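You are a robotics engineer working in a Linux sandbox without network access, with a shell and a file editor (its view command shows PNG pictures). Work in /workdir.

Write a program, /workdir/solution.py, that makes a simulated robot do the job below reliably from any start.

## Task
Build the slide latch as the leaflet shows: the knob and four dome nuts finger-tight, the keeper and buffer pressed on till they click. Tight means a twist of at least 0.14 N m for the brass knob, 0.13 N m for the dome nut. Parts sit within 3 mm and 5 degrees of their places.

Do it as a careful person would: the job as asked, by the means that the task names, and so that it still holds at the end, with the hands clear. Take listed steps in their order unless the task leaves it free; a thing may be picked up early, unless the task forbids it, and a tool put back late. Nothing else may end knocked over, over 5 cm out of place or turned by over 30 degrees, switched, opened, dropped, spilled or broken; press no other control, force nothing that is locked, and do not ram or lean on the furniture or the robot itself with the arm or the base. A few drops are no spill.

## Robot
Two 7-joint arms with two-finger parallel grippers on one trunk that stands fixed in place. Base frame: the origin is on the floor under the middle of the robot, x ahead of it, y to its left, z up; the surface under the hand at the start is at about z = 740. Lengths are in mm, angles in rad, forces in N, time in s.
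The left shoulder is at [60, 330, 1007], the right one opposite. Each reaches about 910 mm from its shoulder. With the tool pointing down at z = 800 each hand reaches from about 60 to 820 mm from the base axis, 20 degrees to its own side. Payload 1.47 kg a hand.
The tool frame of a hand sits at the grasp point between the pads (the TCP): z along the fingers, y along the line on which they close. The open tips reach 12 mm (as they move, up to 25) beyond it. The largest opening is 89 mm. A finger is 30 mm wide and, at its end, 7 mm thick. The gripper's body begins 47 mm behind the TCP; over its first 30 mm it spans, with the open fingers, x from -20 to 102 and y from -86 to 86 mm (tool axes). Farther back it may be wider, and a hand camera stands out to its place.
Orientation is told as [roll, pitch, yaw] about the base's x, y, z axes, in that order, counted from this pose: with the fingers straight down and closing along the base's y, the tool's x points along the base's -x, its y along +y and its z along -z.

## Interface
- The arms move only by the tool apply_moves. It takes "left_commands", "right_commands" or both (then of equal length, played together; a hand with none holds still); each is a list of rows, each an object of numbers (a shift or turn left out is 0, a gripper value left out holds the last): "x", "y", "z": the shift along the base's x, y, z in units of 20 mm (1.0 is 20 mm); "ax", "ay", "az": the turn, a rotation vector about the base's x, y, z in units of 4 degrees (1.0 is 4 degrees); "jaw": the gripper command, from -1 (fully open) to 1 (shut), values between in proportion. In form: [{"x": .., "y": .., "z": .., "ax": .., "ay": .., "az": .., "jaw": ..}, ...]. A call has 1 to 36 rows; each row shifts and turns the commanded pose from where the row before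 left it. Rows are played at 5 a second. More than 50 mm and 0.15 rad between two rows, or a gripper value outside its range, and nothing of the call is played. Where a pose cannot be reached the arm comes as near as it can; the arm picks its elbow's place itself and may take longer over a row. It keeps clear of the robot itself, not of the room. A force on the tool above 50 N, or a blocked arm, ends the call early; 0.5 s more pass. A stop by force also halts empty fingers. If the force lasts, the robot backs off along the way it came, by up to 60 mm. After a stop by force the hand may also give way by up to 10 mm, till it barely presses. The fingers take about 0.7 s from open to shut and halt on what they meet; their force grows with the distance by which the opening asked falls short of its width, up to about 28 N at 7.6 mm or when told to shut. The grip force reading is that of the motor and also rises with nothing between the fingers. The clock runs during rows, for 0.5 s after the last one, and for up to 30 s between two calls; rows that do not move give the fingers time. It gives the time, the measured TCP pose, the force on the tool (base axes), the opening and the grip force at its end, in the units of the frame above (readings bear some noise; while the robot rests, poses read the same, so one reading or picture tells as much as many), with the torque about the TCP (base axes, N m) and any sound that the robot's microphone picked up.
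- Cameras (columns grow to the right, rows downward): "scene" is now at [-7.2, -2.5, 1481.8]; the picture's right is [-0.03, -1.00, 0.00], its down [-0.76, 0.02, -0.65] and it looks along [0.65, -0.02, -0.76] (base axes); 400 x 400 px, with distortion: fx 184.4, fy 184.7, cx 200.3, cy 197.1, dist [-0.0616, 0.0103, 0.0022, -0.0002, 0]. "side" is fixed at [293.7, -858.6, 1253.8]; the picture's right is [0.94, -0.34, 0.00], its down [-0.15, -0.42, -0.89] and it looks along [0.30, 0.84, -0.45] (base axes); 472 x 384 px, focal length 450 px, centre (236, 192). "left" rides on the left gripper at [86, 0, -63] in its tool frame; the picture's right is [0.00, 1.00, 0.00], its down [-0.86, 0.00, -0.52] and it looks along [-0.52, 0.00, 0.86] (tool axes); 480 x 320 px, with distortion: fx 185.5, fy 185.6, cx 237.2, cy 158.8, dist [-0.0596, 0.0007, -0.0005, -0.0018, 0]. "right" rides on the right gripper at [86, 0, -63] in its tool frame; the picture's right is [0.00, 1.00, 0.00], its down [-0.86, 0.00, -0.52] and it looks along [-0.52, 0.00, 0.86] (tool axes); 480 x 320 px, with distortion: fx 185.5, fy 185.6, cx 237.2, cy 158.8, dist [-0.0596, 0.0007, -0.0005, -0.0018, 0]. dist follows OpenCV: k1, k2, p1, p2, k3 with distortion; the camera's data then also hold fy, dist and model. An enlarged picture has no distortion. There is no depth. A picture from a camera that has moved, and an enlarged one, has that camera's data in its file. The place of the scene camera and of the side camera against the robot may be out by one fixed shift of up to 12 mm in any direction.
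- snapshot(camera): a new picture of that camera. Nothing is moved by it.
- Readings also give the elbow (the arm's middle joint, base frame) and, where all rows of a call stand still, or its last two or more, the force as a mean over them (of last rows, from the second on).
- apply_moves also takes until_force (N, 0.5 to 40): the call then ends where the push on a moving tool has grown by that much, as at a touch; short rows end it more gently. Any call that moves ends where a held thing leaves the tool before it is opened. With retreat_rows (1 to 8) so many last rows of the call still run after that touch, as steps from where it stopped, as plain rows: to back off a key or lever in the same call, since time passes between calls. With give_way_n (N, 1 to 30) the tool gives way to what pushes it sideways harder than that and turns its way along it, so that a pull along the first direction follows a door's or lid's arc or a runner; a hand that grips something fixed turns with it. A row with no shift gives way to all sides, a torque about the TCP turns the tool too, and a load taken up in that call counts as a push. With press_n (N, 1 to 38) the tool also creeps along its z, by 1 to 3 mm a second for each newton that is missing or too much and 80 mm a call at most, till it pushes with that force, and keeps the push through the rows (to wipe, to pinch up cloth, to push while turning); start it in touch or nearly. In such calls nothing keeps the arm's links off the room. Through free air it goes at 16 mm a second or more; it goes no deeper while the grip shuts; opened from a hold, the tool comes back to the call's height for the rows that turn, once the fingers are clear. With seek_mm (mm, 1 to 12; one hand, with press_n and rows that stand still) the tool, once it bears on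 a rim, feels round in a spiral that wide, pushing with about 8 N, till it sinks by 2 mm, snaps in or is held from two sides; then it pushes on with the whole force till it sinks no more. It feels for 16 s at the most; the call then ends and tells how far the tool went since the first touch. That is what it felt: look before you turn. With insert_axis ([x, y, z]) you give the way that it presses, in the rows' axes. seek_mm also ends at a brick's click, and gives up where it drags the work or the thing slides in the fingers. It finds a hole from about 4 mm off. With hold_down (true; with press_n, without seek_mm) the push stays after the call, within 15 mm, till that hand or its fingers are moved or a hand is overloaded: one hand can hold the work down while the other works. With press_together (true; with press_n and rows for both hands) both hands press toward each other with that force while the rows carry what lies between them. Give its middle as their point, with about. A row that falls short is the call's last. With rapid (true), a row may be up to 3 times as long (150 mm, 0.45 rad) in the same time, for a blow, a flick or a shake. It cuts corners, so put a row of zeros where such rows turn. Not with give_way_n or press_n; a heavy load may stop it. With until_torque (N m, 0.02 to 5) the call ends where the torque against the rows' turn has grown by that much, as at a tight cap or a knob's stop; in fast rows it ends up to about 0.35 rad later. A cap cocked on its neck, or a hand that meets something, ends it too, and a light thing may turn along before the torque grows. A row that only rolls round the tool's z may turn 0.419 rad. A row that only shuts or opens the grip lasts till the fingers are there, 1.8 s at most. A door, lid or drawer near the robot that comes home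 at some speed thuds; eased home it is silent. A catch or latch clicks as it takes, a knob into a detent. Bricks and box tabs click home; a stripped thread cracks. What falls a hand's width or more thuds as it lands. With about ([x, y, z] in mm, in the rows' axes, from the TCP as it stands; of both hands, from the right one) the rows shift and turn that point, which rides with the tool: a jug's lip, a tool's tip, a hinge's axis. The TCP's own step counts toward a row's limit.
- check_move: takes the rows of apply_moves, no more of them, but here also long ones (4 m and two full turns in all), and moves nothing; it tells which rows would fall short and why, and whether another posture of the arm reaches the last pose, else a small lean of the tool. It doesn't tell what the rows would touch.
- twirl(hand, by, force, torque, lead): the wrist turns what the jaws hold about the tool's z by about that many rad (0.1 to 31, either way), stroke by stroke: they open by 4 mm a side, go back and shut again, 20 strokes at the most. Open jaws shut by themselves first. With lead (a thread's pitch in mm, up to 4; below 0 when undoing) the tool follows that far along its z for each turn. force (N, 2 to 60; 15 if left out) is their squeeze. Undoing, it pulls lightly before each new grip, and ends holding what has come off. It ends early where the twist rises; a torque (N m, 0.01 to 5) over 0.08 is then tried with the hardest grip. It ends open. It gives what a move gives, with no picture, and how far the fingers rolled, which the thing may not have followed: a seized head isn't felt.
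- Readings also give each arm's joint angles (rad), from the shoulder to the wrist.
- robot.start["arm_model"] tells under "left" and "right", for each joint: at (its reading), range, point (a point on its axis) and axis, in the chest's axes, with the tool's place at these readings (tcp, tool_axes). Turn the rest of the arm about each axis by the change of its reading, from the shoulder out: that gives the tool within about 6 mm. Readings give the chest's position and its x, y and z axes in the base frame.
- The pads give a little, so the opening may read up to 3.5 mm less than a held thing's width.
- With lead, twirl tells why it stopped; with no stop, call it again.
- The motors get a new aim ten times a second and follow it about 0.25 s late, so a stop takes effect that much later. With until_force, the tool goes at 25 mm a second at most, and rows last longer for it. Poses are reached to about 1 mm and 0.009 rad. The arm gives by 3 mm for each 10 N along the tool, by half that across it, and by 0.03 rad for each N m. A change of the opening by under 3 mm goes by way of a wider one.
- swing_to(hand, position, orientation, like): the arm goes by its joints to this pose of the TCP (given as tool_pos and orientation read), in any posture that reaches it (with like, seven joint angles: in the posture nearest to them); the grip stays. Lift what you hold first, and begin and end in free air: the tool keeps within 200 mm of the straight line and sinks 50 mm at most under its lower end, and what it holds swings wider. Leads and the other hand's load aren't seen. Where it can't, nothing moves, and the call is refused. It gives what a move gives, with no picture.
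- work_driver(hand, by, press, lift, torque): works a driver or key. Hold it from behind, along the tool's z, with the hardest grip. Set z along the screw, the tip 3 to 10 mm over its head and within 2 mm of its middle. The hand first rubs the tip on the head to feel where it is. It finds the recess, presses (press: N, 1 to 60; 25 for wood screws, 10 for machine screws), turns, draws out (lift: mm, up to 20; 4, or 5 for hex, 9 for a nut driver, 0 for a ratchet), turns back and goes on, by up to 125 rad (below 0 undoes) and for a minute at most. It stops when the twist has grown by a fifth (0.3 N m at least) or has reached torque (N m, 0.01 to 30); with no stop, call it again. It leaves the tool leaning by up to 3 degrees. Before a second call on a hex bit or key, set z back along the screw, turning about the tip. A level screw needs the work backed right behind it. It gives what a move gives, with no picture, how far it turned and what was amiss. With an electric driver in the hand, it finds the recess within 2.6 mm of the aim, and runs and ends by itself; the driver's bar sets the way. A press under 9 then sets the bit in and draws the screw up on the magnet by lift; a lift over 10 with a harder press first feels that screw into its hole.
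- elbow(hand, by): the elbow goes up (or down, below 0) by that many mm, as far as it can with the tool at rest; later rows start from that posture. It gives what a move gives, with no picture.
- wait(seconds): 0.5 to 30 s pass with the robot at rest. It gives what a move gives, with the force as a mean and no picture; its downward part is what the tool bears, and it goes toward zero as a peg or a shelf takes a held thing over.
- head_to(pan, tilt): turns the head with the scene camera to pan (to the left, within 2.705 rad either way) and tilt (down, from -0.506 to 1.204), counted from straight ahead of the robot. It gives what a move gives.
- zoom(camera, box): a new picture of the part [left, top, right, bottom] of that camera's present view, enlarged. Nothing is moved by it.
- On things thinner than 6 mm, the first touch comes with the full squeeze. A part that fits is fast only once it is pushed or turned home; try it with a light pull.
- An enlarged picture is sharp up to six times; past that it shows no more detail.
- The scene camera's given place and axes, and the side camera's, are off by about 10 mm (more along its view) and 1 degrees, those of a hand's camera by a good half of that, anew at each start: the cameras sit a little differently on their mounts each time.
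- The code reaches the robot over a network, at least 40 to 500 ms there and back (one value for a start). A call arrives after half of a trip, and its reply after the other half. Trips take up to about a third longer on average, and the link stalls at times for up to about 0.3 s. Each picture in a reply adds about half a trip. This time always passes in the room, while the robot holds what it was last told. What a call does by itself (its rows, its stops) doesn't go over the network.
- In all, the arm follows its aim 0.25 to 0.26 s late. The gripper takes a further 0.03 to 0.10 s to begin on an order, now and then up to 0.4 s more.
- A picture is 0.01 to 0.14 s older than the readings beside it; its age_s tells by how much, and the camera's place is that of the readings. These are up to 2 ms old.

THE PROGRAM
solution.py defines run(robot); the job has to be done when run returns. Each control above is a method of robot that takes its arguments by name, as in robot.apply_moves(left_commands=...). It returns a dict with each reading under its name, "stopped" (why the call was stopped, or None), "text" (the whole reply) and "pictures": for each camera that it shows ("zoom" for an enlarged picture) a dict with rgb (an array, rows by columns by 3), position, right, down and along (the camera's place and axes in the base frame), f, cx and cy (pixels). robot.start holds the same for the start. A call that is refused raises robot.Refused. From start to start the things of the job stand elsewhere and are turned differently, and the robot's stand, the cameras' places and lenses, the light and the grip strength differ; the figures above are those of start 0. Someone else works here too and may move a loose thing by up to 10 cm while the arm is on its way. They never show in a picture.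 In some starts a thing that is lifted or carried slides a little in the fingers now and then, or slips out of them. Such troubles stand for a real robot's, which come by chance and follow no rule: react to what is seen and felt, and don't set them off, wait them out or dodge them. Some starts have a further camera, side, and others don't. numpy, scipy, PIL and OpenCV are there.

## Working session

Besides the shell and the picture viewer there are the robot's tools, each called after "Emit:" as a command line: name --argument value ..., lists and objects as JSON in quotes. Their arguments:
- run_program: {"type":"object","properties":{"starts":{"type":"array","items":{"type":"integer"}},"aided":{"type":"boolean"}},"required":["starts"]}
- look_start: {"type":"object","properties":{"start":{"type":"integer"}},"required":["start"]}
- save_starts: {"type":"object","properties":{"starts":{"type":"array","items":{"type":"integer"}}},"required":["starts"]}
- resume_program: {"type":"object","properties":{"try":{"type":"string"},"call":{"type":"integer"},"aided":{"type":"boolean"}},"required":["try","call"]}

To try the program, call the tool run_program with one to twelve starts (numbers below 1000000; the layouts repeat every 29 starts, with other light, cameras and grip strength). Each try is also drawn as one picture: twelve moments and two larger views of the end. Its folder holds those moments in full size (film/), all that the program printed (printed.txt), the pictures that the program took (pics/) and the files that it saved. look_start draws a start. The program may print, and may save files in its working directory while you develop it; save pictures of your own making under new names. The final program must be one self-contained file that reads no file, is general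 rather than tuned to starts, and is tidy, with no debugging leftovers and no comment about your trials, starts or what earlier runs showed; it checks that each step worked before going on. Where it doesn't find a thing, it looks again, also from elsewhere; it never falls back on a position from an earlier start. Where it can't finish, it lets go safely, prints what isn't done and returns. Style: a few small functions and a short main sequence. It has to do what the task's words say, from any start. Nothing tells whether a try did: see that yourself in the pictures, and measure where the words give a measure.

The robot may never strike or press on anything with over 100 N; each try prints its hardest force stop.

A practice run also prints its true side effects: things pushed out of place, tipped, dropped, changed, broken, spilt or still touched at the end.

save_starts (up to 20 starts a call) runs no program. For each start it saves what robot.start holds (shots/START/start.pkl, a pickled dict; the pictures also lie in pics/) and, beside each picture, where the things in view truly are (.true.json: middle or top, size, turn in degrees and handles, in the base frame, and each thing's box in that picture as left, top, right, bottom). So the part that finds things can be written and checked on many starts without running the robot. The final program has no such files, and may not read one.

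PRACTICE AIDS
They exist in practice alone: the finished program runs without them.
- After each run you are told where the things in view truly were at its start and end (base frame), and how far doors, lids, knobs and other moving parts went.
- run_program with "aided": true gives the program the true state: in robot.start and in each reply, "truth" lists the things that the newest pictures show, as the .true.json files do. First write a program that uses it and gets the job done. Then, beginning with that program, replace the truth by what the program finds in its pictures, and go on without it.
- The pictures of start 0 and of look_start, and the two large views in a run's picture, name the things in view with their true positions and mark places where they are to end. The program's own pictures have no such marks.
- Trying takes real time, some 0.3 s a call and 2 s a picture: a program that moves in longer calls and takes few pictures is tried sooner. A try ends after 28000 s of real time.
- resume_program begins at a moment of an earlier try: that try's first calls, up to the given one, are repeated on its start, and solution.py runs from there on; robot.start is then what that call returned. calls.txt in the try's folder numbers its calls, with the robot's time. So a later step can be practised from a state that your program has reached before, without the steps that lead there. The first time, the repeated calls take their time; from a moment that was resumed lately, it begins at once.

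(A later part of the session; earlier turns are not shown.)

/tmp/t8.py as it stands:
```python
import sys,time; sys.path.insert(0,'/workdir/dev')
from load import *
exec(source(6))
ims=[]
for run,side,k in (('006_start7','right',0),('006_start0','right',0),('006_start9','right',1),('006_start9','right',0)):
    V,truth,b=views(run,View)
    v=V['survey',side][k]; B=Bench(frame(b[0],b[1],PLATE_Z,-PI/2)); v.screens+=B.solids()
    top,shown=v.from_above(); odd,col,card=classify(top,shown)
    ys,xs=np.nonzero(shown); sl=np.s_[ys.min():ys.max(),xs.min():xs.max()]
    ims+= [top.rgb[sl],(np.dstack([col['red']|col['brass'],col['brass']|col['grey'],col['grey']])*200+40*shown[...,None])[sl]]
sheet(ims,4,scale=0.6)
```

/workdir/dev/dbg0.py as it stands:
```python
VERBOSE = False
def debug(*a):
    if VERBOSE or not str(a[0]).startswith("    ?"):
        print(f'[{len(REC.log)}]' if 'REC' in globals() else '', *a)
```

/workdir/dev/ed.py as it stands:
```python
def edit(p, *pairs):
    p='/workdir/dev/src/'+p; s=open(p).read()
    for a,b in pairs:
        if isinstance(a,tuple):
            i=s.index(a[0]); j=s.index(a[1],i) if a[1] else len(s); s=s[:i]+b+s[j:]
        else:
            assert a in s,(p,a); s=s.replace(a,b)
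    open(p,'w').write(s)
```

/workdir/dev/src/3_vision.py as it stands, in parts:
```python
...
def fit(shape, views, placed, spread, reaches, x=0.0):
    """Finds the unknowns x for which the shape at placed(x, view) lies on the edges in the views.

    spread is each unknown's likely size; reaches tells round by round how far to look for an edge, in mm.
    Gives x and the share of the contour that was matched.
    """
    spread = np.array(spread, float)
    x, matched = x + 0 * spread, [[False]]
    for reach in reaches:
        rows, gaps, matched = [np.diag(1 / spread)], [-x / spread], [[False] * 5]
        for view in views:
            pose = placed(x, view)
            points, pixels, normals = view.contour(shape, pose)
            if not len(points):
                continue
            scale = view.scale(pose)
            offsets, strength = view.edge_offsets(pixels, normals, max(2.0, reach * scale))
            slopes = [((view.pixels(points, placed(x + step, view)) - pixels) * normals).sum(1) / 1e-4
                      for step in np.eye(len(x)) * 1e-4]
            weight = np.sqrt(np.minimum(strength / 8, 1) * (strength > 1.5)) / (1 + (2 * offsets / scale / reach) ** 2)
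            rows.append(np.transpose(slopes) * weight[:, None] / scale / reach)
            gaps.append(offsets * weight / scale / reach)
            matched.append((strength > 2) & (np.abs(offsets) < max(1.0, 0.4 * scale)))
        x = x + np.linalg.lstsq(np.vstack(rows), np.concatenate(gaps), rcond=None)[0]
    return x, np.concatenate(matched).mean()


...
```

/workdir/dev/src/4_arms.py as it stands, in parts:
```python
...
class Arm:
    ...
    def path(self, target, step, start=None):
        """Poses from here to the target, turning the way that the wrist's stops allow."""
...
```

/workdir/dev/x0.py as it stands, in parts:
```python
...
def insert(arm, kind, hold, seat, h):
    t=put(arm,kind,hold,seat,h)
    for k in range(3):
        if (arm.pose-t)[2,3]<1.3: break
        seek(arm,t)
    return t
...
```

```bash
cd /workdir; cat dev/src/8_* dev/src/9_*
```

```text
# ---------------------------------------------------------------- moving and looking about

def travel(arm, bench, target, opening=None):
    """Takes the hand and its load to the target, above all that stands in the way."""
    for other in arm.link.arms:
        if other is not arm:
            park(other, bench)
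    points, gap, step = hand_points(round(opening or arm.opening)), 35, 35
    if arm.load:
        points, gap, step = np.vstack([points, carry(arm.load.hold, lattice(arm.load.part.kind.bounds, 6))]), 18, 20
    heights = Room(bench).wide
    poses = [arm.pose] + arm.path(target, step)
    needs = np.array([pose[2, 3] + max(0, gap - clearance(heights, pose, points)) for pose in poses])
    apart = np.abs(np.arange(len(poses)) - np.arange(len(poses))[:, None])
    levels = (needs - 0.8 * step * np.maximum(apart - 1, 0)).max(1)
    way = [raised(pose, level - pose[2, 3]) for pose, level in zip(poses, levels)]
    down = [raised(target, height) for height in np.arange(0, levels[-1] - target[2, 3], 0.8 * step)[::-1]]
    arm.follow([arm.drawn_in(pose) for pose in arm.path(way[0], step) + way[1:] + down], opening)


def park(arm, bench):
    if norm(shift_between(arm.pose, arm.rest)) > 30:
        travel(arm, bench, arm.rest)
    if arm.tangled:
        arm.untangle()


def look_down(arms, bench, x, y, height=340):
    """Scans the table around a place from above."""
    arm = min(arms, key=lambda arm: abs(y - arm.shoulder[1]))
    pose = frame(yaw=PI, pitch=0.35) @ DOWN
    pose[:3, 3] = (x, y, TABLE_Z + height) - (pose @ arm.mount)[:3, 3]
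    travel(arm, bench, pose, 60)
    bench.scan(arm.look(carry(arm.pose @ arm.mount, box((-70, 70), (-80, 20), (100,))), bench.fixed()))


def survey(arms, bench, columns=(-170, 50, 270), rows=(60, -160), height=340):
    for index, column in enumerate(columns):
        for row in rows[::(-1) ** index]:
            look_down(arms, bench, bench.base[0, 3] + row, bench.base[1, 3] + column, height)
    debug("survey", [(part.kind.name, *part.pose[:2, 3].round().astype(int).tolist()) for part in bench.loose])


def find(arms, bench, kind):
    """The loose parts of a kind. If none is known, it looks closer at what is unexplained, then all over."""
    def known():
        return [part for part in bench.loose if part.kind is kind]

    for blob in sorted(blobs(bench.clutter, 100, 6000), key=np.sum):
        if not known():
            row, column = ndimage.center_of_mass(blob)
            look_down(arms, bench, 1050 - row, 700 - column, 250)
    if not known():
        survey(arms, bench, (-260, -100, 60, 220, 380), (110, -50, -210), 290)
    if not known():
        raise Trouble(f"no {kind.name} is to be seen")
    return known()


# ---------------------------------------------------------------- taking and leaving parts

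HOVER = 40


@dataclass
class Load:
    """A part in a hand, and its pose in the tool frame."""
    arm: Arm
    part: Part
    hold: np.ndarray
    width: float
    share: float  # how much of its edges showed when it was taken

    @property
    def pose(self):
        return self.arm.pose @ self.hold

    def tool_for(self, pose):
        return pose @ inv(self.hold)

    def best_turn(self, room, pose):
        return room.best_turn(self.arm, self.part.kind, self.hold, self.width, pose)

    def check(self):
        if abs(self.arm.opening - self.width) > 3:
            raise Trouble(f"the {self.part.kind.name} has left the fingers")

    def look(self, bench):
        """Looks whether the part has slid or swung between the pads."""
        self.check()
        part, tool = Part(self.part.kind, self.pose), self.arm.pose
        view = self.arm.look(part.surroundings(10), bench.solids())
        tool, pivot = self.arm.pose, frame(z=tip_depth(self.width) - 4)

        def slid(x):
            return pivot @ nudge(x) @ inv(pivot) @ self.hold

        best = 0.0, self.hold
        for drop, swing in product((0, 2.5, 5), (0, 0.1, -0.1, 0.22, -0.22)):
            start = np.array([0, 0, drop, 0, swing, 0])
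            x, share = fit(part.kind.shape, [view], lambda x, _: tool @ slid(start + x), (0.2, 0.2, 1, 0.003, 0.03, 0.003),
                           (1.5, 1, 1, 0.7, 0.5, 0.5))
            best = max(best, (share - 0.06 * start.any() - 0.01 * drop - 0.3 * abs(swing), slid(start + x)), key=lambda found: found[0])
            if best[0] > self.share - 0.06:
                break
        debug("  in hand", round(best[0], 2), round(self.share, 2), (best[1] - self.hold)[:3, 3], 1000 * turn_between(self.hold, best[1]))
        if best[0] < min(0.5, 0.7 * self.share):
            raise Trouble(f"the {part.kind.name} sits askew in the fingers")
        self.hold = best[1]

    def bring(self, bench, pose, height):
        """Carries the part to this height over the pose, or one that looks the same; gives that pose."""
        room = Room(bench)
        for _ in range(3):
            cost, pose = self.best_turn(room, pose)
            if cost == np.inf:
                break
            hold = self.hold
            travel(self.arm, bench, self.tool_for(raised(pose, height)))
            self.look(bench)
            if norm(shift_between(hold, self.hold)) < 1.5 and norm(turn_between(hold, self.hold)) < 0.04:
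                return pose
        raise Trouble(f"the {self.part.kind.name} cannot be put down as it is held")

    def release(self):
        self.arm.relax()
        self.part.pose = self.pose
        self.arm.set_jaws(self.width + 10)
        self.arm.load = None
        self.arm.move(raised(self.arm.pose, HOVER), 15)


def approach(arms, bench, kind, seat):
    """Brings a hand over a part of this kind and looks till the part is seen twice in one place; gives the plan."""
    plan = min((plan_pick(arms, Room(bench, part), part, seat) for part in find(arms, bench, kind)),
               key=lambda plan: plan.cost)
    part, arm = plan.part, plan.grip.arm
    if arm.tangled:
        park(arm, bench)
    for looks in range(5):
        if plan.cost == np.inf:
            raise Trouble(f"no hand can get at the {kind.name}")
        arm, before = plan.grip.arm, part.pose
        travel(arm, bench, raised(part.pose @ plan.grip.pose, HOVER), plan.grip.opening)
        share = spot(part, arm.look(part.surroundings(14), bench.solids(part)))
        debug("  spot", kind.name, arm.side, part.pose[:2, 3], round(share, 2), (part.pose - before)[:2, 3], round(yaw_of(inv(before) @ part.pose), 2), 'tilt', plan.grip.tilt, 'cost', round(plan.cost, 1))
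        if share < 0.5:
            bench.loose.remove(part)
            raise Trouble(f"the {kind.name} is not where it was")
        room = Room(bench, part)
        if room.grip_cost(plan.grip, part.pose) > room.grip_cost(plan.grip, before) + 0.5:
            plan = plan_pick(arms, room, part, seat)
        elif looks and norm(shift_between(before, part.pose)) < 1.5:
            return plan
    raise Trouble(f"the {kind.name} does not lie still")


def close_on(arm, target):
    """Lowers the open hand from just above the target, and shuts it there."""
    arm.settle(raised(target, min(HOVER, arm.pose[2, 3] - target[2, 3])), 1.2)
    if arm.feel(raised(target, 2), 5, 3):
        raise Trouble("something is in the fingers' way")
    arm.settle(target, 0.8)
    arm.set_jaws(0)


def take(bench, part, grip):
    """Takes the part, from just above it."""
    arm = grip.arm
    close_on(arm, part.pose @ grip.pose)
    if abs(arm.opening - grip.handle.width) > 2.5:
        raise Trouble(f"the fingers missed the {part.kind.name}")
    before = part.pose
    share = spot(part, arm.look(part.surroundings(10), bench.solids(part)), 8)
    debug("  taken", arm.opening, arm.read("finger_force"), round(share, 2), (inv(arm.pose) @ part.pose - inv(grip.pose))[:3, 3], (inv(arm.pose) @ before - inv(grip.pose))[:3, 3])
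    if share < 0.5:
        raise Trouble(f"the {part.kind.name} is not between the pads as it should be")
    bench.loose.remove(part)
    arm.load = Load(arm, part, inv(arm.pose) @ part.pose, arm.opening, share)
    return arm.load


def set_aside(arms, bench, load, seat):
    """Sets the part down on a free place of the table."""
    place = plan_spot(arms, bench, load, seat)
    debug("  aside", place[:2, 3])
    try:
        place = load.bring(bench, place, 12)
    except Trouble:
        load.check()
    load.arm.feel(load.tool_for(raised(place, -12)), 4)
    load.release()
    load.part.pose = frame(*load.part.pose[:2, 3], TABLE_Z, yaw_of(load.part.pose))
    bench.loose.append(load.part)


# ---------------------------------------------------------------- joining

def lower(load, seat, force=5):
    """Lowers the part till it meets something; gives its height over the seat."""
    load.arm.feel(raised(load.arm.pose, seat[2, 3] - load.pose[2, 3] - 2 - force / 3), force, 1)
    load.check()
    debug("  lower", force, (load.pose - seat)[:3, 3], load.arm.read("contact_force"), load.arm.link.sounds[-1:])
    return load.pose[2, 3] - seat[2, 3]


def seek(load):
    """Feels round for the hole, with the part bearing on its rim."""
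    reply = load.arm.play([load.arm.pose], press_n=9, seek_mm=3, insert_axis=PLUMB)
    debug("  seek", reply)
    load.arm.relax()


def holds(arm):
    """Tries a light pull."""
    push = max(0.0, arm.read("contact_force")[2])
    held = arm.feel(raised(arm.pose, 6 + 0.3 * push), 5.5 + push, 0.6)
    debug("  pull", held, push)
    return held


def drop_in(load, seat):
    if lower(load, seat) < 1.3:
        return True
    seek(load)
    return lower(load, seat) < 1.6


def start_thread(load, seat):
    lower(load, seat, 4)
    turns = [turned(load.arm.pose, load.pose[:3, 3], (0, 0, -turn)) for turn in np.linspace(0, FIRST_TURN, 6)]
    load.arm.play(turns, press_n=4, insert_axis=PLUMB)
    debug("  turned", (load.pose - seat)[:3, 3], load.arm.read("contact_force"))
    return holds(load.arm)


def click_in(load, seat):
    sounds = load.arm.link.sounds
    sounds.clear()
    for force in (5, 9, 12, 15):
        if "snap" not in sounds[-1:] and lower(load, seat, force) > 3 and force == 12:
            seek(load)
    return holds(load.arm) and "snap" in sounds[-1:]


JOINTS = {"loose": drop_in, "thread": start_thread, "snap": click_in}


def join(bench, load, seat):
    """Puts the part on its seat and lets go."""
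    kind, arm = load.part.kind, load.arm
    for _ in range(3):
        seat = load.bring(bench, seat, kind.entry + 8)
        arm.move(load.tool_for(raised(seat, kind.entry)), 5)
        arm.settle(load.tool_for(raised(seat, kind.entry)), 0.6)
        if JOINTS[kind.joint](load, seat):
            load.release()
            return
        arm.move(raised(arm.pose, kind.entry + 8), 5)
    raise Trouble(f"the {kind.name} does not go onto its seat")


# ---------------------------------------------------------------- screwing

TIGHT = 0.19


def twist(arm, axis):
    """The torque in N m with which the hand tightens what it holds."""
    lever = (arm.pose[:3, 3] - axis) / 1000
    return (arm.read("ft_torque") + np.cross(lever, arm.read("contact_force")))[2]


class Stroke:
    """A hand's way round the axis of a threaded part."""

    def __init__(self, grip, part, angle):
        self.grip, self.arm, self.angle = grip, grip.arm, angle
        self.axis, self.start = part.pose[:3, 3], part.pose @ grip.pose

    @property
    def done(self):
        return wrap(yaw_of(self.start @ DOWN) - yaw_of(self.arm.pose @ DOWN) - self.angle / 2) + self.angle / 2

    def arc(self, end, step):
        turns = np.linspace(self.done, end, int(abs(end - self.done) / step) + 2)[1:]
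        return [turned(self.start, self.axis, (0, 0, -turn)) for turn in turns]

    def twist(self):
        """The torque in N m with which the hand tightens the part."""
        lever = (self.arm.pose[:3, 3] - self.axis) / 1000
        return (self.arm.read("ft_torque") + np.cross(lever, self.arm.read("contact_force")))[2]

    def regrip(self):
        self.arm.play(self.arc(0, 0.35) + [self.start] * 2 + [0], rapid=True)

    def turn(self):
        """Turns the part to the end of the stroke, or till it is tight, and lets go; tells whether it is tight."""
        for _ in range(4):
            way = self.arc(self.angle, 0.3)
            if not self.arm.play(way + way[-1:] * 2 + [self.grip.opening], until_torque=0.15, rapid=True):
                return False
            tight = self.creep()
            if tight or self.done > self.angle - 0.05:
                break
        self.arm.set_jaws(self.grip.opening)
        return tight

    def creep(self):
        """Turns on bit by bit while the twist grows; tells whether it has got up to TIGHT."""
        twists = []
        while self.done < self.angle + 0.5 and len(twists) < 16 and (len(twists) < 5 or np.mean(twists[-3:]) > 0.04):
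            self.arm.play(self.arc(self.done + 0.045, 1))
            twists.append(self.twist())
            if len(twists) > 2 and np.mean(twists[-3:]) > TIGHT:
                debug("  creep", round(self.done, 2), np.array(twists), self.arm.opening)
                return True
        debug("  creep in vain", round(self.done, 2), np.array(twists), self.arm.opening)
        return False


def tighten(arms, bench, part):
    """Runs a started nut or knob down its thread, stroke by stroke, till it is tight."""
    grip, angle = plan_strokes(arms, Room(bench, part), part)
    arm, stroke = grip.arm, Stroke(grip, part, angle)
    debug("  strokes", arm.side, grip.tilt, round(np.degrees(angle)))
    travel(arm, bench, raised(stroke.start, HOVER), grip.opening)
    close_on(arm, stroke.start)
    for count in range(int(7 * 2 * PI / angle)):
        if abs(arm.opening - grip.handle.width) > 3.2:
            raise Trouble(f"the fingers missed the {part.kind.name}")
        debug("    stroke", count, arm.opening, arm.read("contact_force"), (arm.pose - stroke.start)[:3, 3])
        tight = stroke.turn()
        part.pose = frame(*stroke.axis, yaw_of(arm.pose @ inv(grip.pose)))
        if tight:
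            debug("  tight after", round((count * angle + stroke.done) / 2 / PI, 2), "turns")
            arm.move(raised(arm.pose, HOVER), 15)
            return arm
        stroke.regrip()
    raise Trouble(f"the {part.kind.name} does not come tight")
# ---------------------------------------------------------------- the job

def inspect(arm, bench, part):
    """Looks at a part on the base; gives its pose and the share of its edges found."""
    view = arm.look(part.surroundings(10), bench.solids(part))
    pose, share = refine(part.kind.shape, [view], part.pose, (1, 1, 1, 0.01, 0.01, 0.03))
    debug("  seen", round(share, 2), (pose - part.pose)[:3, 3], 1000 * turn_between(part.pose, pose))
    return pose, share


def place(arms, bench, kind, seat):
    """Fetches a part and puts it on its seat, by way of the table if the first grip does not suit."""
    for _ in range(3):
        plan = approach(arms, bench, kind, seat)
        load = take(bench, plan.part, plan.grip)
        if plan.direct:
            join(bench, load, seat)
            part = load.part
            part.pose = frame(*seat[:3, 3], yaw_of(part.pose))
            bench.built.append(part)
            if kind.joint != "thread":
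                inspect(load.arm, bench, part)
            return part
        set_aside(arms, bench, load, seat)
    raise Trouble(f"no grip on the {kind.name} suits its seat")


def recover(arms, bench, seat):
    """Frees the hands and looks over the table where they were."""
    for arm in arms:
        if norm(shift_between(arm.pose, arm.rest)) > 30:
            x, y, _ = arm.pose[:3, 3]
            arm.relax()
            if arm.load and abs(arm.opening - arm.load.width) < 3:
                set_aside(arms, bench, arm.load, seat)
            arm.load = None
            arm.set_jaws(min(arm.opening + 10, FULL_OPENING))
            look_down(arms, bench, x, y, 300)


def persist(action, arms, bench, seat, *arguments):
    """Tries the action again after each trouble, six times in all."""
    for attempt in range(4):
        try:
            if attempt:
                recover(arms, bench, seat)
            return action(arms, bench, *arguments)
        except Trouble as trouble:
            print(f"Trouble: {trouble}.")
    raise Trouble("giving up")


def set_up(arms):
    """Finds the base, sets both hands' cameras against it and looks over the table."""
    right, left = arms
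    left.move(left.rest)
    bench = Bench(calibrate(right, find_base(right), 10))
    park(right, bench)
    calibrate(left, bench.base, 0.05)
    debug("base", bench.base[:3, 3], 1000 * (yaw_of(bench.base) + PI / 2))
    survey(arms, bench, (270, 50, -170))
    return bench


def stud_seat(arms, bench, seat):
    """The knob's seat, moved along with the bar as that lies now."""
    bar = next(part for part in bench.built if part.kind is BAR)
    arm = min(arms, key=lambda arm: abs(seat[1, 3] - arm.shoulder[1]))
    travel(arm, bench, arm.viewpoint(seat[:3, 3], 170))
    view = arm.look(bar.surroundings(15), bench.solids(bar))
    before = bar.pose
    share = spot(bar, view, 25)
    debug("  bar", round(share, 2), (bar.pose - before)[:3, 3])
    along = (inv(seat) @ bar.pose)[0, 3]
    bar.pose = shifted(before, shift_between(before, seat @ frame(along)) * (1, 1, 0))
    return seat @ frame(along)


def run(robot):
    arms = Link(robot).arms
    bench = set_up(arms)
    try:
        for kind, seat in STEPS:
            seat = bench.base @ seat
            debug("STEP", kind.name, seat[:2, 3], "t", arms[0].link.state["clock"])
            if kind is KNOB:
                seat = stud_seat(arms, bench, seat)
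            part = persist(place, arms, bench, seat, kind, seat)
            if kind.joint == "thread":
                inspect(persist(tighten, arms, bench, seat, part), bench, part)
    except Trouble as trouble:
        print(trouble)
    for arm in arms:
        park(arm, bench)
```

```bash
cd /workdir; ls runs | tail -20; ls runs/025* | head -30; cat dev/showlog.py dev/showviews.py dev/t8.py dev/t9.py dev/t12.py
```

```text
018_start3
019_start3
020_start3
021_start3
022_start0
022_start6
023_start0
024_start0
025_start1
025_start10
025_start11
025_start12
025_start13
025_start2
025_start3
025_start4
025_start5
025_start7
025_start8
025_start9
runs/025_start1:
calls.txt
film
film.png
log.pkl
pics
printed.txt
solution.py
views.pkl

runs/025_start10:
calls.txt
film
film.png
log.pkl
pics
printed.txt
solution.py
views.pkl

runs/025_start11:
calls.txt
film
film.png
log.pkl
pics
printed.txt
solution.py
views.pkl

import pickle,sys,numpy as np
s,log=pickle.load(open(f'/workdir/runs/{sys.argv[1]}/log.pkl','rb'))
for i in range(int(sys.argv[2]),min(len(log),int(sys.argv[3]))+1):
    n,k,r=log[i-1]
    side='left' if 'left_commands' in k else 'right' if 'right_commands' in k else None
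    if isinstance(r,str): print(i,n,'REFUSED',r); continue
    if not side: print(i,n,r.get('clock','')); continue
    ex=' | '.join(l for l in r['text'].split('\n') if not l.startswith(('left_','right_','clock','chest','head pan','stopped','right joints allow','left joints allow')))
    print(i,r['clock'],side[0],len(k[side+'_commands']),{a:b for a,b in k.items() if 'commands' not in a and a!='insert_axis'},r[side+'_tool_pos'],r[side+'_orientation'],r[side+'_contact_force'],r[side+'_ft_torque'][2],r[side+'_width'],(r['stopped'] or '')[11:75],ex[:200])
import sys; sys.path.insert(0,'/workdir/dev')
from load import *
exec(source(9))
K={k.name:k for k in KINDS}
V={v.meta['n']:v for v in logged(sys.argv[1],View)}
ims=[]
for n in map(int,sys.argv[2:]):
    v=V[min(V,key=lambda m:abs(m-n))]; m=v.meta
    ims.append(overlay(v,K[m['kind']].shape if m['kind'] else None,m['pose'],f"{m['n']} {m['who']} {m['side']}"))
sheet(ims,min(3,len(ims)),scale=0.9)
import pickle,re,numpy as np,glob,sys
np.set_printoptions(precision=1, suppress=True, linewidth=200)
for d in sorted(glob.glob(f'/workdir/runs/{sys.argv[1]}_*')):
    s,log=pickle.load(open(d+'/log.pkl','rb')); L=open(d+'/printed.txt').read().split('\n')
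    for i,l in enumerate(L):
        m=re.match(r'\[(\d+)\]   pull (\w+)',l)
        if m:
            n=int(m[1]); _,k,r=log[n-1]; _,k0,r0=log[n-2]; side='left' if 'left_commands' in k else 'right'
            print(d[-7:],n,m[2],L[i-1][6:44],'| rows',len(k[side+'_commands']),'uf',round(k['until_force'],1),'dz',round(r[side+'_tool_pos'][2]-r0[side+'_tool_pos'][2],1),'F',r[side+'_contact_force'],r[side+'_width'],(r['stopped'] or '')[26:70],'NEXT',L[i+1][:22], 'LEFT' if 'left the tool' in L[i+1] else '')
import sys,re; sys.path.insert(0,'/workdir/dev')
from load import *
exec(source(4))
NAMES={'liner':'nylon liner','slide bar':'slide bar','guide':'bolt guide','dome nut':'dome nut','knob':'brass knob','buffer':'rubber buffer','keeper':'brass keeper'}
K={k.name:k for k in KINDS}
for d in sorted(glob.glob(f'/workdir/runs/{sys.argv[1]}_*')):
    s,log=pickle.load(open(d+'/log.pkl','rb')); L=open(d+'/printed.txt').read().split('\n'); V={v['n']:v for v in pickle.load(open(d+'/views.pkl','rb'))}
    for l in L:
        m=re.match(r'\[(\d+)\]   in hand (.*)',l)
        if not m: continue
        n=int(m[1]); v=V[n]; T=[t for t in log[n-1][2].get('truth',[]) if t['name']==NAMES[v['kind']]]
        mid=Part(K[v['kind']],v['pose']).middle
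        if not T: print(d[-7:],n,v['kind'],'no truth',m[2]); continue
        t=min(T,key=lambda t:norm(t['centre']-mid)); e=(t['centre']-mid)@v['tool'][:3,:3]
        nums=[float(x) for x in re.findall(r'-?\d+\.?\d*',m[2])]
        if norm(e)>1.6 or t['tilt']>2 or abs(nums[6])>30 or abs(nums[4])>1.2: print(d[-7:],n,v['kind'],'true err(tool)',e.round(1),'tilt',t['tilt'],'believed tilt',round(np.degrees(tilt_of(v['pose']))),'|',m[2])
import sys,re; sys.path.insert(0,'/workdir/dev')
from load import *
S=source(6)
for a,b in zip(sys.argv[2::2],sys.argv[3::2]):
    assert a in S,a; S=S.replace(a,b)
exec(S); exec(open('/workdir/dev/dbg0.py').read())
NAMES={'liner':'nylon liner','slide bar':'slide bar','guide':'bolt guide','dome nut':'dome nut','knob':'brass knob','buffer':'rubber buffer','keeper':'brass keeper'}
K={k.name:k for k in KINDS}; from collections import defaultdict; R=defaultdict(list); rng=np.random.default_rng(0)
for d in sorted(glob.glob(f'/workdir/runs/{sys.argv[1]}_*')):
    s,log=pickle.load(open(d+'/log.pkl','rb'))
    for v in logged(d.split('/')[-1],View):
        m=v.meta
        if m['who']=='stud_seat': m['kind']='slide bar'; m['pose']=m['base']@STEPS[2][1]
        if m['who'] not in ('approach','take','stud_seat'): continue
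        k=K[m['kind']]; T=[t for t in log[m['n']-1][2].get('truth',[]) if t['name']==NAMES[k.name] and t['tilt']<3]
        if not T: continue
        t=min(T,key=lambda t:norm(m['pose'][:2,3]-t['centre'][:2]))
        if norm(m['pose'][:2,3]-t['centre'][:2])>13: 
            R[k.name,'absent'].append((spot(Part(k,m['pose'].copy()),v),0)); continue
        p=Part(k,shifted(m['pose'],np.r_[rng.uniform(-3,3,2),0])); sh=spot(p,v,10)
        R[k.name,m['who']].append((sh,norm(p.pose[:2,3]-t['centre'][:2])))
for k,r in sorted(R.items()):
    r=np.array(r); print(k,len(r),'share',np.percentile(r[:,0],[0,10,50,100]),'err',np.percentile(r[:,1],[50,90,100]),'bad',(r[:,1]>1.8).sum())
```

View /workdir/start0/pics/000_scene.png

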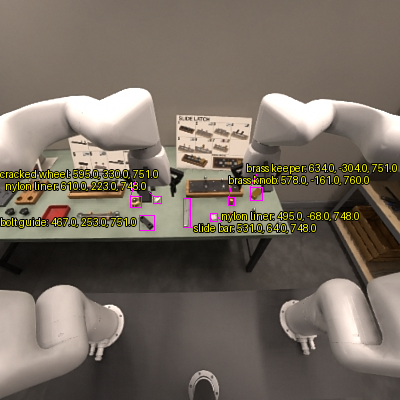

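```bash
cd /workdir; cat > /tmp/e.py <<'EOF'
import sys; sys.path.insert(0,'/workdir/dev')
from ed import edit
edit('3_vision.py',("(strength > 2) & (np.abs(offsets) < max(1.0, 0.4 * scale))","np.clip(strength / 5 - 0.1, 0, 1) * (np.abs(offsets) < 0.7 + 0.33 * scale)"))
EOF
python3 /tmp/e.py; grep -h -B3 -A1 "left the\|left_the" runs/025_*/printed.txt | cut -c1-170 | head -70; python3 - <<'EOF'
import pickle
s,log=pickle.load(open('/workdir/runs/025_start5/log.pkl','rb'))
for n,k,r in log:
    if n=='zoom' and r.get('truth'): print(r['truth'][0]); break
EOF
```

```text
[246]   lower 4 [0.47 0.38 6.53] [ 0.1 -1.4  0.2] []
[247]   turned [0.68 0.19 6.43] [ 0.3 -3.2  4. ]
[248]   pull False 4.0
Trouble: the right hand did not get where it should (stopped in row 5 (right hand): the held thing left the tool; the commanded pose is now the measured one).
[256]   spot dome nut right [ 566.02 -197.79] 0.82 [-0.16  1.44] 0.42 tilt 0.06 cost 0.8
--
[100]   spot liner right [ 694.11 -103.92] 0.94 [0.7  0.13] -0.0 tilt 0.36 cost 2.1
[104]   spot liner right [ 694.1  -104.15] 0.9 [-0.01 -0.23] -0.0 tilt 0.36 cost 2.1
[110]   taken 23.9 28.2 0.93 [ 0.97  0.16 -0.37] [ 0.98 -0.3  -0.37]
Trouble: the right hand did not get where it should (stopped in row 11 (right hand): the held thing left the tool; the commanded pose is now the measured one).
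[118]   spot liner right [ 649.22 -110.5 ] 0.97 [ 1.02 -0.1 ] -0.0 tilt 0.06 cost 1.4
--
[171]   spot guide left [530.85 169.56] 0.82 [ 0.24 -1.24] -0.0 tilt 0 cost 1.2
[174]   spot guide left [530.75 169.72] 0.82 [-0.1   0.16] -0.0 tilt 0 cost 1.2
[181]   taken 24.1 27.9 0.85 [ 0.28  0.12 -0.81] [ 0.36 -0.28 -0.81]
Trouble: the left hand did not get where it should (stopped in row 12 (left hand): the held thing left the tool; the commanded pose is now the measured one).
[189]   spot guide left [425.56 180.11] 0.87 [ 0.54 -0.29] 0.0 tilt 0.06 cost 3.0
--
[330]   taken 16.7 27.7 0.68 [ 1.31 -0.43 -0.01] [ 0.73  0.46 -0.  ]
Trouble: the right hand did not get where it should (out of reach).
[332]   aside [495.08  10.06]
Trouble: the dome nut has left the fingers.
[348]   spot dome nut left [500.83  15.46] 0.9 [ 0.67 -2.61] -0.12 tilt 0 cost 0.4
--
[366]   lower 4 [-0.5   0.04  7.08] [ 0.2  0.6 -0.2] []
[367]   turned [-0.49  0.12  6.89] [-2.8  2.6  3.6]
[368]   pull False 3.6
Trouble: the left hand did not get where it should (stopped in row 5 (left hand): the held thing left the tool; the commanded pose is now the measured one).
[378]   spot dome nut right [ 609.63 -154.04] 0.84 [ 0.05 -0.38] 0.05 tilt 0 cost 1.4
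[381]   spot dome nut right [ 609.55 -154.12] 0.87 [-0.08 -0.08] -0.04 tilt 0 cost 1.4
[388]   taken 17.2 28.1 0.92 [ 0.8  -0.37 -0.6 ] [ 0.23  0.15 -0.6 ]
Trouble: the right hand did not get where it should (stopped in row 9 (right hand): the held thing left the tool; the commanded pose is now the measured one).
giving up
--
[180]   spot dome nut left [398.29  75.34] 0.86 [-0.47  1.82] -0.1 tilt 0 cost 0.4
[183]   spot dome nut left [398.4   75.01] 0.89 [ 0.11 -0.32] 0.01 tilt 0 cost 0.4
[189]   taken 17.1 28.5 0.92 [-0.13 -0.14  0.  ] [ 0.22 -0.01  0.  ]
Trouble: the left hand did not get where it should (stopped in row 9 (left hand): the held thing left the tool; the commanded pose is now the measured one).
[197]   spot dome nut left [439.89  71.71] 0.67 [-3.56 -2.65] -0.42 tilt 0 cost 0.4
--
[191]   lower 4 [-0.28  0.03  6.88] [ 0.1 -0.3 -0.2] []
[192]   turned [-0.11  0.34  6.68] [-2.   2.7  3. ]
[193]   pull False 3.0
Trouble: the left hand did not get where it should (stopped in row 5 (left hand): the held thing left the tool; the commanded pose is now the measured one).
[202]   spot dome nut right [ 604.91 -218.28] 0.87 [ 0.06 -1.72] -0.21 tilt 0.12 cost 1.0
--
[316]   lower 4 [-0.77 -0.3   7.7 ] [-1.3 -2.4 -0.1] []
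[317]   turned [-0.77 -0.1   7.29] [-4.6 -4.6  3.9]
[318]   pull False 3.9
Trouble: the right hand did not get where it should (stopped in row 5 (right hand): the held thing left the tool; the commanded pose is now the measured one).
[326]   spot dome nut right [ 579.45 -131.26] 0.86 [1.67 2.56] -0.11 tilt 0 cost 0.6
--
[466]   lower 4 [ 0.2  -0.91  6.5 ] [ 0.1 -0.3  1. ] []
[467]   turned [ 0.32 -0.99  6.39] [-0.4  0.6  3.6]
[468]   pull False 3.6
Trouble: the right hand did not get where it should (stopped in row 1 (right hand): the held thing left the tool; the commanded pose is now the measured one).
[536] survey [('keeper', 411, 58), ('buffer', 439, -198)]
--
[444]   lower 4 [0.98 0.5  6.34] [ 0.3  1.  -0.4] []
[445]   turned [1.17 0.3  6.24] [-0.4 -0.9  3. ]
[446]   pull False 3.0
Trouble: the right hand did not get where it should (stopped in row 4 (right hand): the held thing left the tool; the commanded pose is now the measured one).
[520] survey [('buffer', 452, 253), ('keeper', 451, -154)]
--
[230]   spot guide left [724.22 111.48] 0.95 [-0.11  0.05] -0.0 tilt 0 cost 4.1
[236]   taken 24.2 23.6 0.91 [-0.3  -0.08  1.19] [-1.01  0.42  1.18]
[236]   aside [520.   -65.03]
Trouble: the guide has left the fingers.
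[244]   spot guide left [723.53 110.94] 0.96 [0.64 0.38] 0.0 tilt 0 cost 4.1
--
{'name': 'nylon liner', 'centre': [665.0, 147.0, 748.0], 'size': [24.0, 31.0, 16.0], 'yaw': 18.0, 'tilt': 0, 'foot_top_z': [740.0, 756.0]}
```

```bash
cd /workdir; python3 dev/t9.py 025 2>&1 | cut -c1-200 | head -40
```

```text
_start1 282 dome nut true err(tool) [  1.8   0.1 -10.4] tilt 3 believed tilt 0 | 0.48 0.87 [0.02 0.   4.59] [-0.02  6.43  0.03]
_start1 285 dome nut true err(tool) [ 1.7  0.6 -9.8] tilt 3 believed tilt 0 | 0.61 0.87 [ 0.   -0.   -0.47] [ 0.02  3.8  -0.05]
_start1 309 dome nut true err(tool) [0.3 0.4 0. ] tilt 0 believed tilt 0 | 0.81 0.91 [0.56 0.01 0.57] [-0.04 93.6   0.08]
_start1 312 dome nut true err(tool) [ 1.  -0.2 -0.2] tilt 6 believed tilt 0 | 0.86 0.91 [ 0.01 -0.   -0.02] [-0.05 -2.75  0.09]
_start1 326 dome nut true err(tool) [ 2.1  0.3 -8.7] tilt 6 believed tilt 0 | 0.5 0.91 [-0.03  0.    5.53] [  0.02 -11.12  -0.02]
_start1 329 dome nut true err(tool) [  2.   -0.3 -14.9] tilt 5 believed tilt 0 | 0.52 0.91 [-0.01  0.01 -0.08] [-0.   -0.76  0.  ]
_start1 366 dome nut true err(tool) [ 3.2 -0.1 -9.1] tilt 14 believed tilt 0 | 0.51 0.88 [-0.02  0.01  5.47] [-0.02 -8.51 -0.  ]
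_start1 369 dome nut true err(tool) [  3.2   0.6 -14.7] tilt 14 believed tilt 1 | 0.52 0.88 [-0.01  0.04  0.22] [ 0.04 -2.74 -0.06]
_start1 378 dome nut true err(tool) [  3.6   0.1 -14.2] tilt 13 believed tilt 0 | 0.53 0.88 [-0.04  0.01 -0.09] [-0.06 -4.59  0.02]
start10 129 liner true err(tool) [-0.6 -0.2  2.4] tilt 0 believed tilt 0 | 0.87 0.94 [-0.19  0.04  2.58] [ -0.29 -10.68  -0.46]
start11 113 liner true err(tool) [-0.6  1.6  0.2] tilt 1 believed tilt 0 | 0.93 0.95 [-0.08  0.02 -0.06] [ 0.46  3.21 -0.4 ]
start11 142 slide bar true err(tool) [-0.6 -0.6 -1.4] tilt 0 believed tilt 0 | 0.62 0.66 [-0.07  0.01  0.04] [-0.    1.81  0.35]
start11 359 dome nut true err(tool) [-0.1  0.4  0.5] tilt 0 believed tilt 0 | 0.72 0.78 [ 0.51 -0.01  0.48] [ -0.06 104.47   0.04]
start11 362 dome nut true err(tool) [-0.1 -0.4 -0.5] tilt 6 believed tilt 0 | 0.78 0.78 [0.   0.01 0.03] [-0.04  3.67  0.07]
start12 466 buffer true err(tool) [ 1.6 -0.2 -0.8] tilt 0 believed tilt 0 | 0.92 0.82 [-0.09 -0.01 -0.08] [ -0.11 -12.15   0.  ]
start13 71 liner true err(tool) [-1.1  0.5 -1.1] tilt 0 believed tilt 0 | 0.86 0.87 [-0.04 -0.02 -0.01] [-0.43 -1.1   0.51]
start13 116 slide bar true err(tool) [-0.3  0.5 -0.6] tilt 0 believed tilt 0 | 0.72 0.72 [-0.03  0.06  1.23] [ 0.04 -8.59  0.63]
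start13 229 dome nut true err(tool) [  1.2   0.5 -11.2] tilt 1 believed tilt 0 | 0.51 0.91 [0.69 0.   3.37] [-0.   96.27  0.  ]
start13 232 dome nut true err(tool) [  0.3   1.1 -14.5] tilt 6 believed tilt 0 | 0.53 0.91 [1.03 0.04 0.37] [-0.01 99.99 -0.02]
start13 235 dome nut true err(tool) [  1.5   0.1 -15.4] tilt 12 believed tilt 0 | 0.45 0.91 [ 0.01 -0.01  0.02] [0.01 0.21 0.  ]
start13 277 dome nut true err(tool) [ -0.1   0.7 -11.4] tilt 3 believed tilt 0 | 0.58 0.87 [ 0.01 -0.02  0.17] [-0.03 -0.56  0.02]
_start2 341 dome nut true err(tool) [-4.   0.5 -1.1] tilt 7 believed tilt 0 | 0.53 0.77 [ 1.15 -0.   -0.59] [ -0.03 219.46   0.05]
_start3 88 liner true err(tool) [-0.7 -0.6  1.9] tilt 0 believed tilt 0 | 0.85 0.92 [-0.06  0.02  2.66] [-0.35 -2.41  0.4 ]
_start4 95 liner true err(tool) [-1.6  0.4 -0.7] tilt 0 believed tilt 0 | 0.92 0.94 [-0.16 -0.01 -0.19] [ 0.31 -3.76 -0.24]
_start5 525 buffer true err(tool) [ 1.2 -0.1 -1.2] tilt 0 believed tilt 0 | 0.81 0.89 [-0.11 -0.   -0.  ] [ 0.02 -8.72 -0.01]
_start5 540 buffer true err(tool) [-0.5  0.5 -1.2] tilt 1 believed tilt 0 | 0.21 0.89 [ 0.89 -0.01 -1.17] [ -0.02 104.88  -0.01]
_start5 543 buffer true err(tool) [-1.4  0.3 -1.2] tilt 0 believed tilt 0 | 0.27 0.89 [ 0.84 -0.02 -1.18] [ -0.07 100.44  -0.01]
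_start7 107 liner true err(tool) [-1.5 -0.2  2.6] tilt 2 believed tilt 0 | 0.74 0.96 [-1.26  0.02  1.36] [  0.54 -95.47  -0.62]
_start7 110 liner true err(tool) [-0.9  0.2  0.2] tilt 4 believed tilt 0 | 0.81 0.96 [-0.08 -0.06  0.14] [ 0.28  3.09 -0.11]
_start7 129 liner true err(tool) [ 0.9 -1.   2.8] tilt 0 believed tilt 0 | 0.81 0.92 [0.01 0.05 2.77] [-0.01 -0.7  -0.02]
_start7 216 guide true err(tool) [ 0.4 -1.1  1.1] tilt 0 believed tilt 0 | 0.85 0.88 [ 0.11 -0.02  0.15] [0.14 6.49 0.95]
_start7 331 dome nut true err(tool) [ 1.3 -0.3 -0.2] tilt 1 believed tilt 0 | 0.85 0.92 [ 0.69 -0.01  0.54] [-0.12 93.45  0.09]
_start7 335 dome nut true err(tool) [ 0.5 -0.1 -0.7] tilt 5 believed tilt 0 | 0.92 0.92 [ 0.11 -0.01 -0.03] [-0.17 12.79  0.1 ]
_start7 374 dome nut true err(tool) [ 5.  -0.1 -9.7] tilt 19 believed tilt 0 | 0.51 0.84 [-0.02  0.03  4.55] [ 0.01  0.16 -0.02]
_start7 377 dome nut true err(tool) [-1.  -0.2 14.8] tilt 0 believed tilt 0 | 0.53 0.84 [ 0.01 -0.02 -0.19] [0.   2.01 0.06]
_start7 387 dome nut true err(tool) [  5.5  -0.7 -14.1] tilt 20 believed tilt 0 | 0.53 0.84 [ 0.03 -0.03 -0.21] [0.05 2.22 0.08]
_start7 396 dome nut true err(tool) [  5.6   0.3 -14.1] tilt 20 believed tilt 0 | 0.47 0.84 [-0.02 -0.01 -0.13] [ 0.02 -1.04 -0.  ]
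_start7 436 dome nut true err(tool) [  3.2   0.3 -10.9] tilt 5 believed tilt 0 | 0.47 0.84 [-0.69 -0.07  1.96] [  -0.   -100.9     0.02]
_start8 118 slide bar true err(tool) [0.5 0.2 2.3] tilt 1 believed tilt 0 | 0.56 0.77 [-0.   -0.06  5.55] [-0.03 -1.13  2.32]
_start8 121 slide bar true err(tool) [-0.3 -0.1 -2.9] tilt 1 believed tilt 0 | 0.72 0.77 [-0.04  0.12  3.07] [-0.11 -1.34  5.06]
```

```bash
cd /workdir; grep -n "search(" dev/src/*.py dev/t*.py | cut -c1-150; (time python3 dev/t12.py 025) 2>&1 | cut -c1-150; nproc; cat dev/t4.py | head -30
```

```text
dev/src/3_vision.py:126:def search(shape, view, guesses, radius):
dev/src/5_base.py:9:        _, rough = search(BASE, view.from_above()[0], guesses, 220)
dev/src/5_base.py:20:        _, rough = search(BASE, view, [base @ frame(z=z, yaw=yaw) for yaw in (-0.02, -0.01, 0, 0.01, 0.02)], 25)
dev/src/6_bench.py:48:                    part = Part(kind, search(kind.shape, self.view, guesses, radius)[1])
dev/src/6_bench.py:103:    options = [Part(part.kind, search(part.kind.shape, view, guesses, within)[1]) for within in (1, 4, radius)]
('buffer', 'approach') 10 share [0.86 0.87 0.89 0.91] err [0.4  0.69 0.76] bad 0
('buffer', 'take') 4 share [0.69 0.72 0.81 0.88] err [1.41 1.68 1.69] bad 0
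('dome nut', 'approach') 98 share [0.43 0.68 0.83 0.94] err [0.6  1.14 3.23] bad 5
('dome nut', 'take') 45 share [0.69 0.77 0.84 0.92] err [0.75 1.11 1.57] bad 0
('guide', 'absent') 5 share [0.38 0.4  0.44 0.46] err [0. 0. 0.] bad 0
('guide', 'approach') 54 share [0.89 0.92 0.95 0.97] err [0.43 0.77 1.42] bad 0
('guide', 'take') 27 share [0.74 0.82 0.92 0.96] err [0.58 1.06 1.28] bad 0
('keeper', 'approach') 6 share [0.93 0.94 0.96 0.96] err [0.56 0.59 0.6 ] bad 0
('keeper', 'take') 3 share [0.77 0.79 0.86 0.89] err [0.21 0.41 0.46] bad 0
('knob', 'approach') 10 share [0.91 0.92 0.95 0.97] err [0.42 0.79 0.82] bad 0
('knob', 'take') 5 share [0.84 0.85 0.9  0.93] err [0.39 0.81 0.86] bad 0
('liner', 'absent') 4 share [0.05 0.07 0.13 0.14] err [0. 0. 0.] bad 0
('liner', 'approach') 60 share [0.91 0.94 0.96 0.98] err [0.54 0.83 1.15] bad 0
('liner', 'take') 29 share [0.65 0.77 0.9  0.95] err [0.76 1.53 1.89] bad 1
('slide bar', 'absent') 2 share [0.41 0.42 0.44 0.48] err [0. 0. 0.] bad 0
('slide bar', 'approach') 42 share [0.55 0.68 0.82 0.94] err [0.47 1.63 4.01] bad 4
('slide bar', 'stud_seat') 5 share [0.84 0.84 0.87 0.94] err [0.39 0.56 0.57] bad 0
('slide bar', 'take') 14 share [0.68 0.71 0.78 0.92] err [0.56 1.35 3.04] bad 1

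real	1m56.162s
user	1m55.593s
sys	0m0.364s
2
import sys,time; sys.path.insert(0,'/workdir/dev')
from load import *
exec(source(6)); exec(open('/workdir/dev/dbg0.py').read()); VERBOSE=len(sys.argv)>1
ims=[]
for run in ('006_start0','006_start3','006_start7','006_start9'):
    V,truth,b=views(run,View)
    base=frame(b[0],b[1],PLATE_Z,-PI/2); B=Bench(base)
    for side in ('right','left'):
        vs=V['cal',side]; sp=np.r_[6,6,6,.015,.015,.015]
        placed=lambda x,view: view.camera@inv(view.camera@nudge(x))@base
        marks=[(v,v.contour(BASE,sight_base(v,base)[0])) for v in vs]
        x=least_squares(lambda x:np.concatenate([x/sp]+[(v.pixels(p[::20],placed(x,v))-q[::20]).ravel() for v,(p,q,_) in marks]),0*sp,x_scale=sp,loss='soft_l1').x
        x,sh=fit(BASE,vs,placed,sp,(1,.7,.5,.5),x)
        for v in V['survey',side]:
            v.camera=v.camera@nudge(x); v.screens+=B.solids(); t=time.time(); B.scan(v); dt=time.time()-t
    T={tuple(t['centre']):t for t in truth}
    print(run,round(dt,1),[(p.kind.name,min(np.round(norm(np.array(c[:2])-p.pose[:2,3]),1).item() for c in T)) for p in B.loose])
    ims.append((B.heights()-TABLE_Z)[100:850,100:1250]*3+60*B.table[100:850,100:1250])
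sheet(ims,2,scale=0.6)
```

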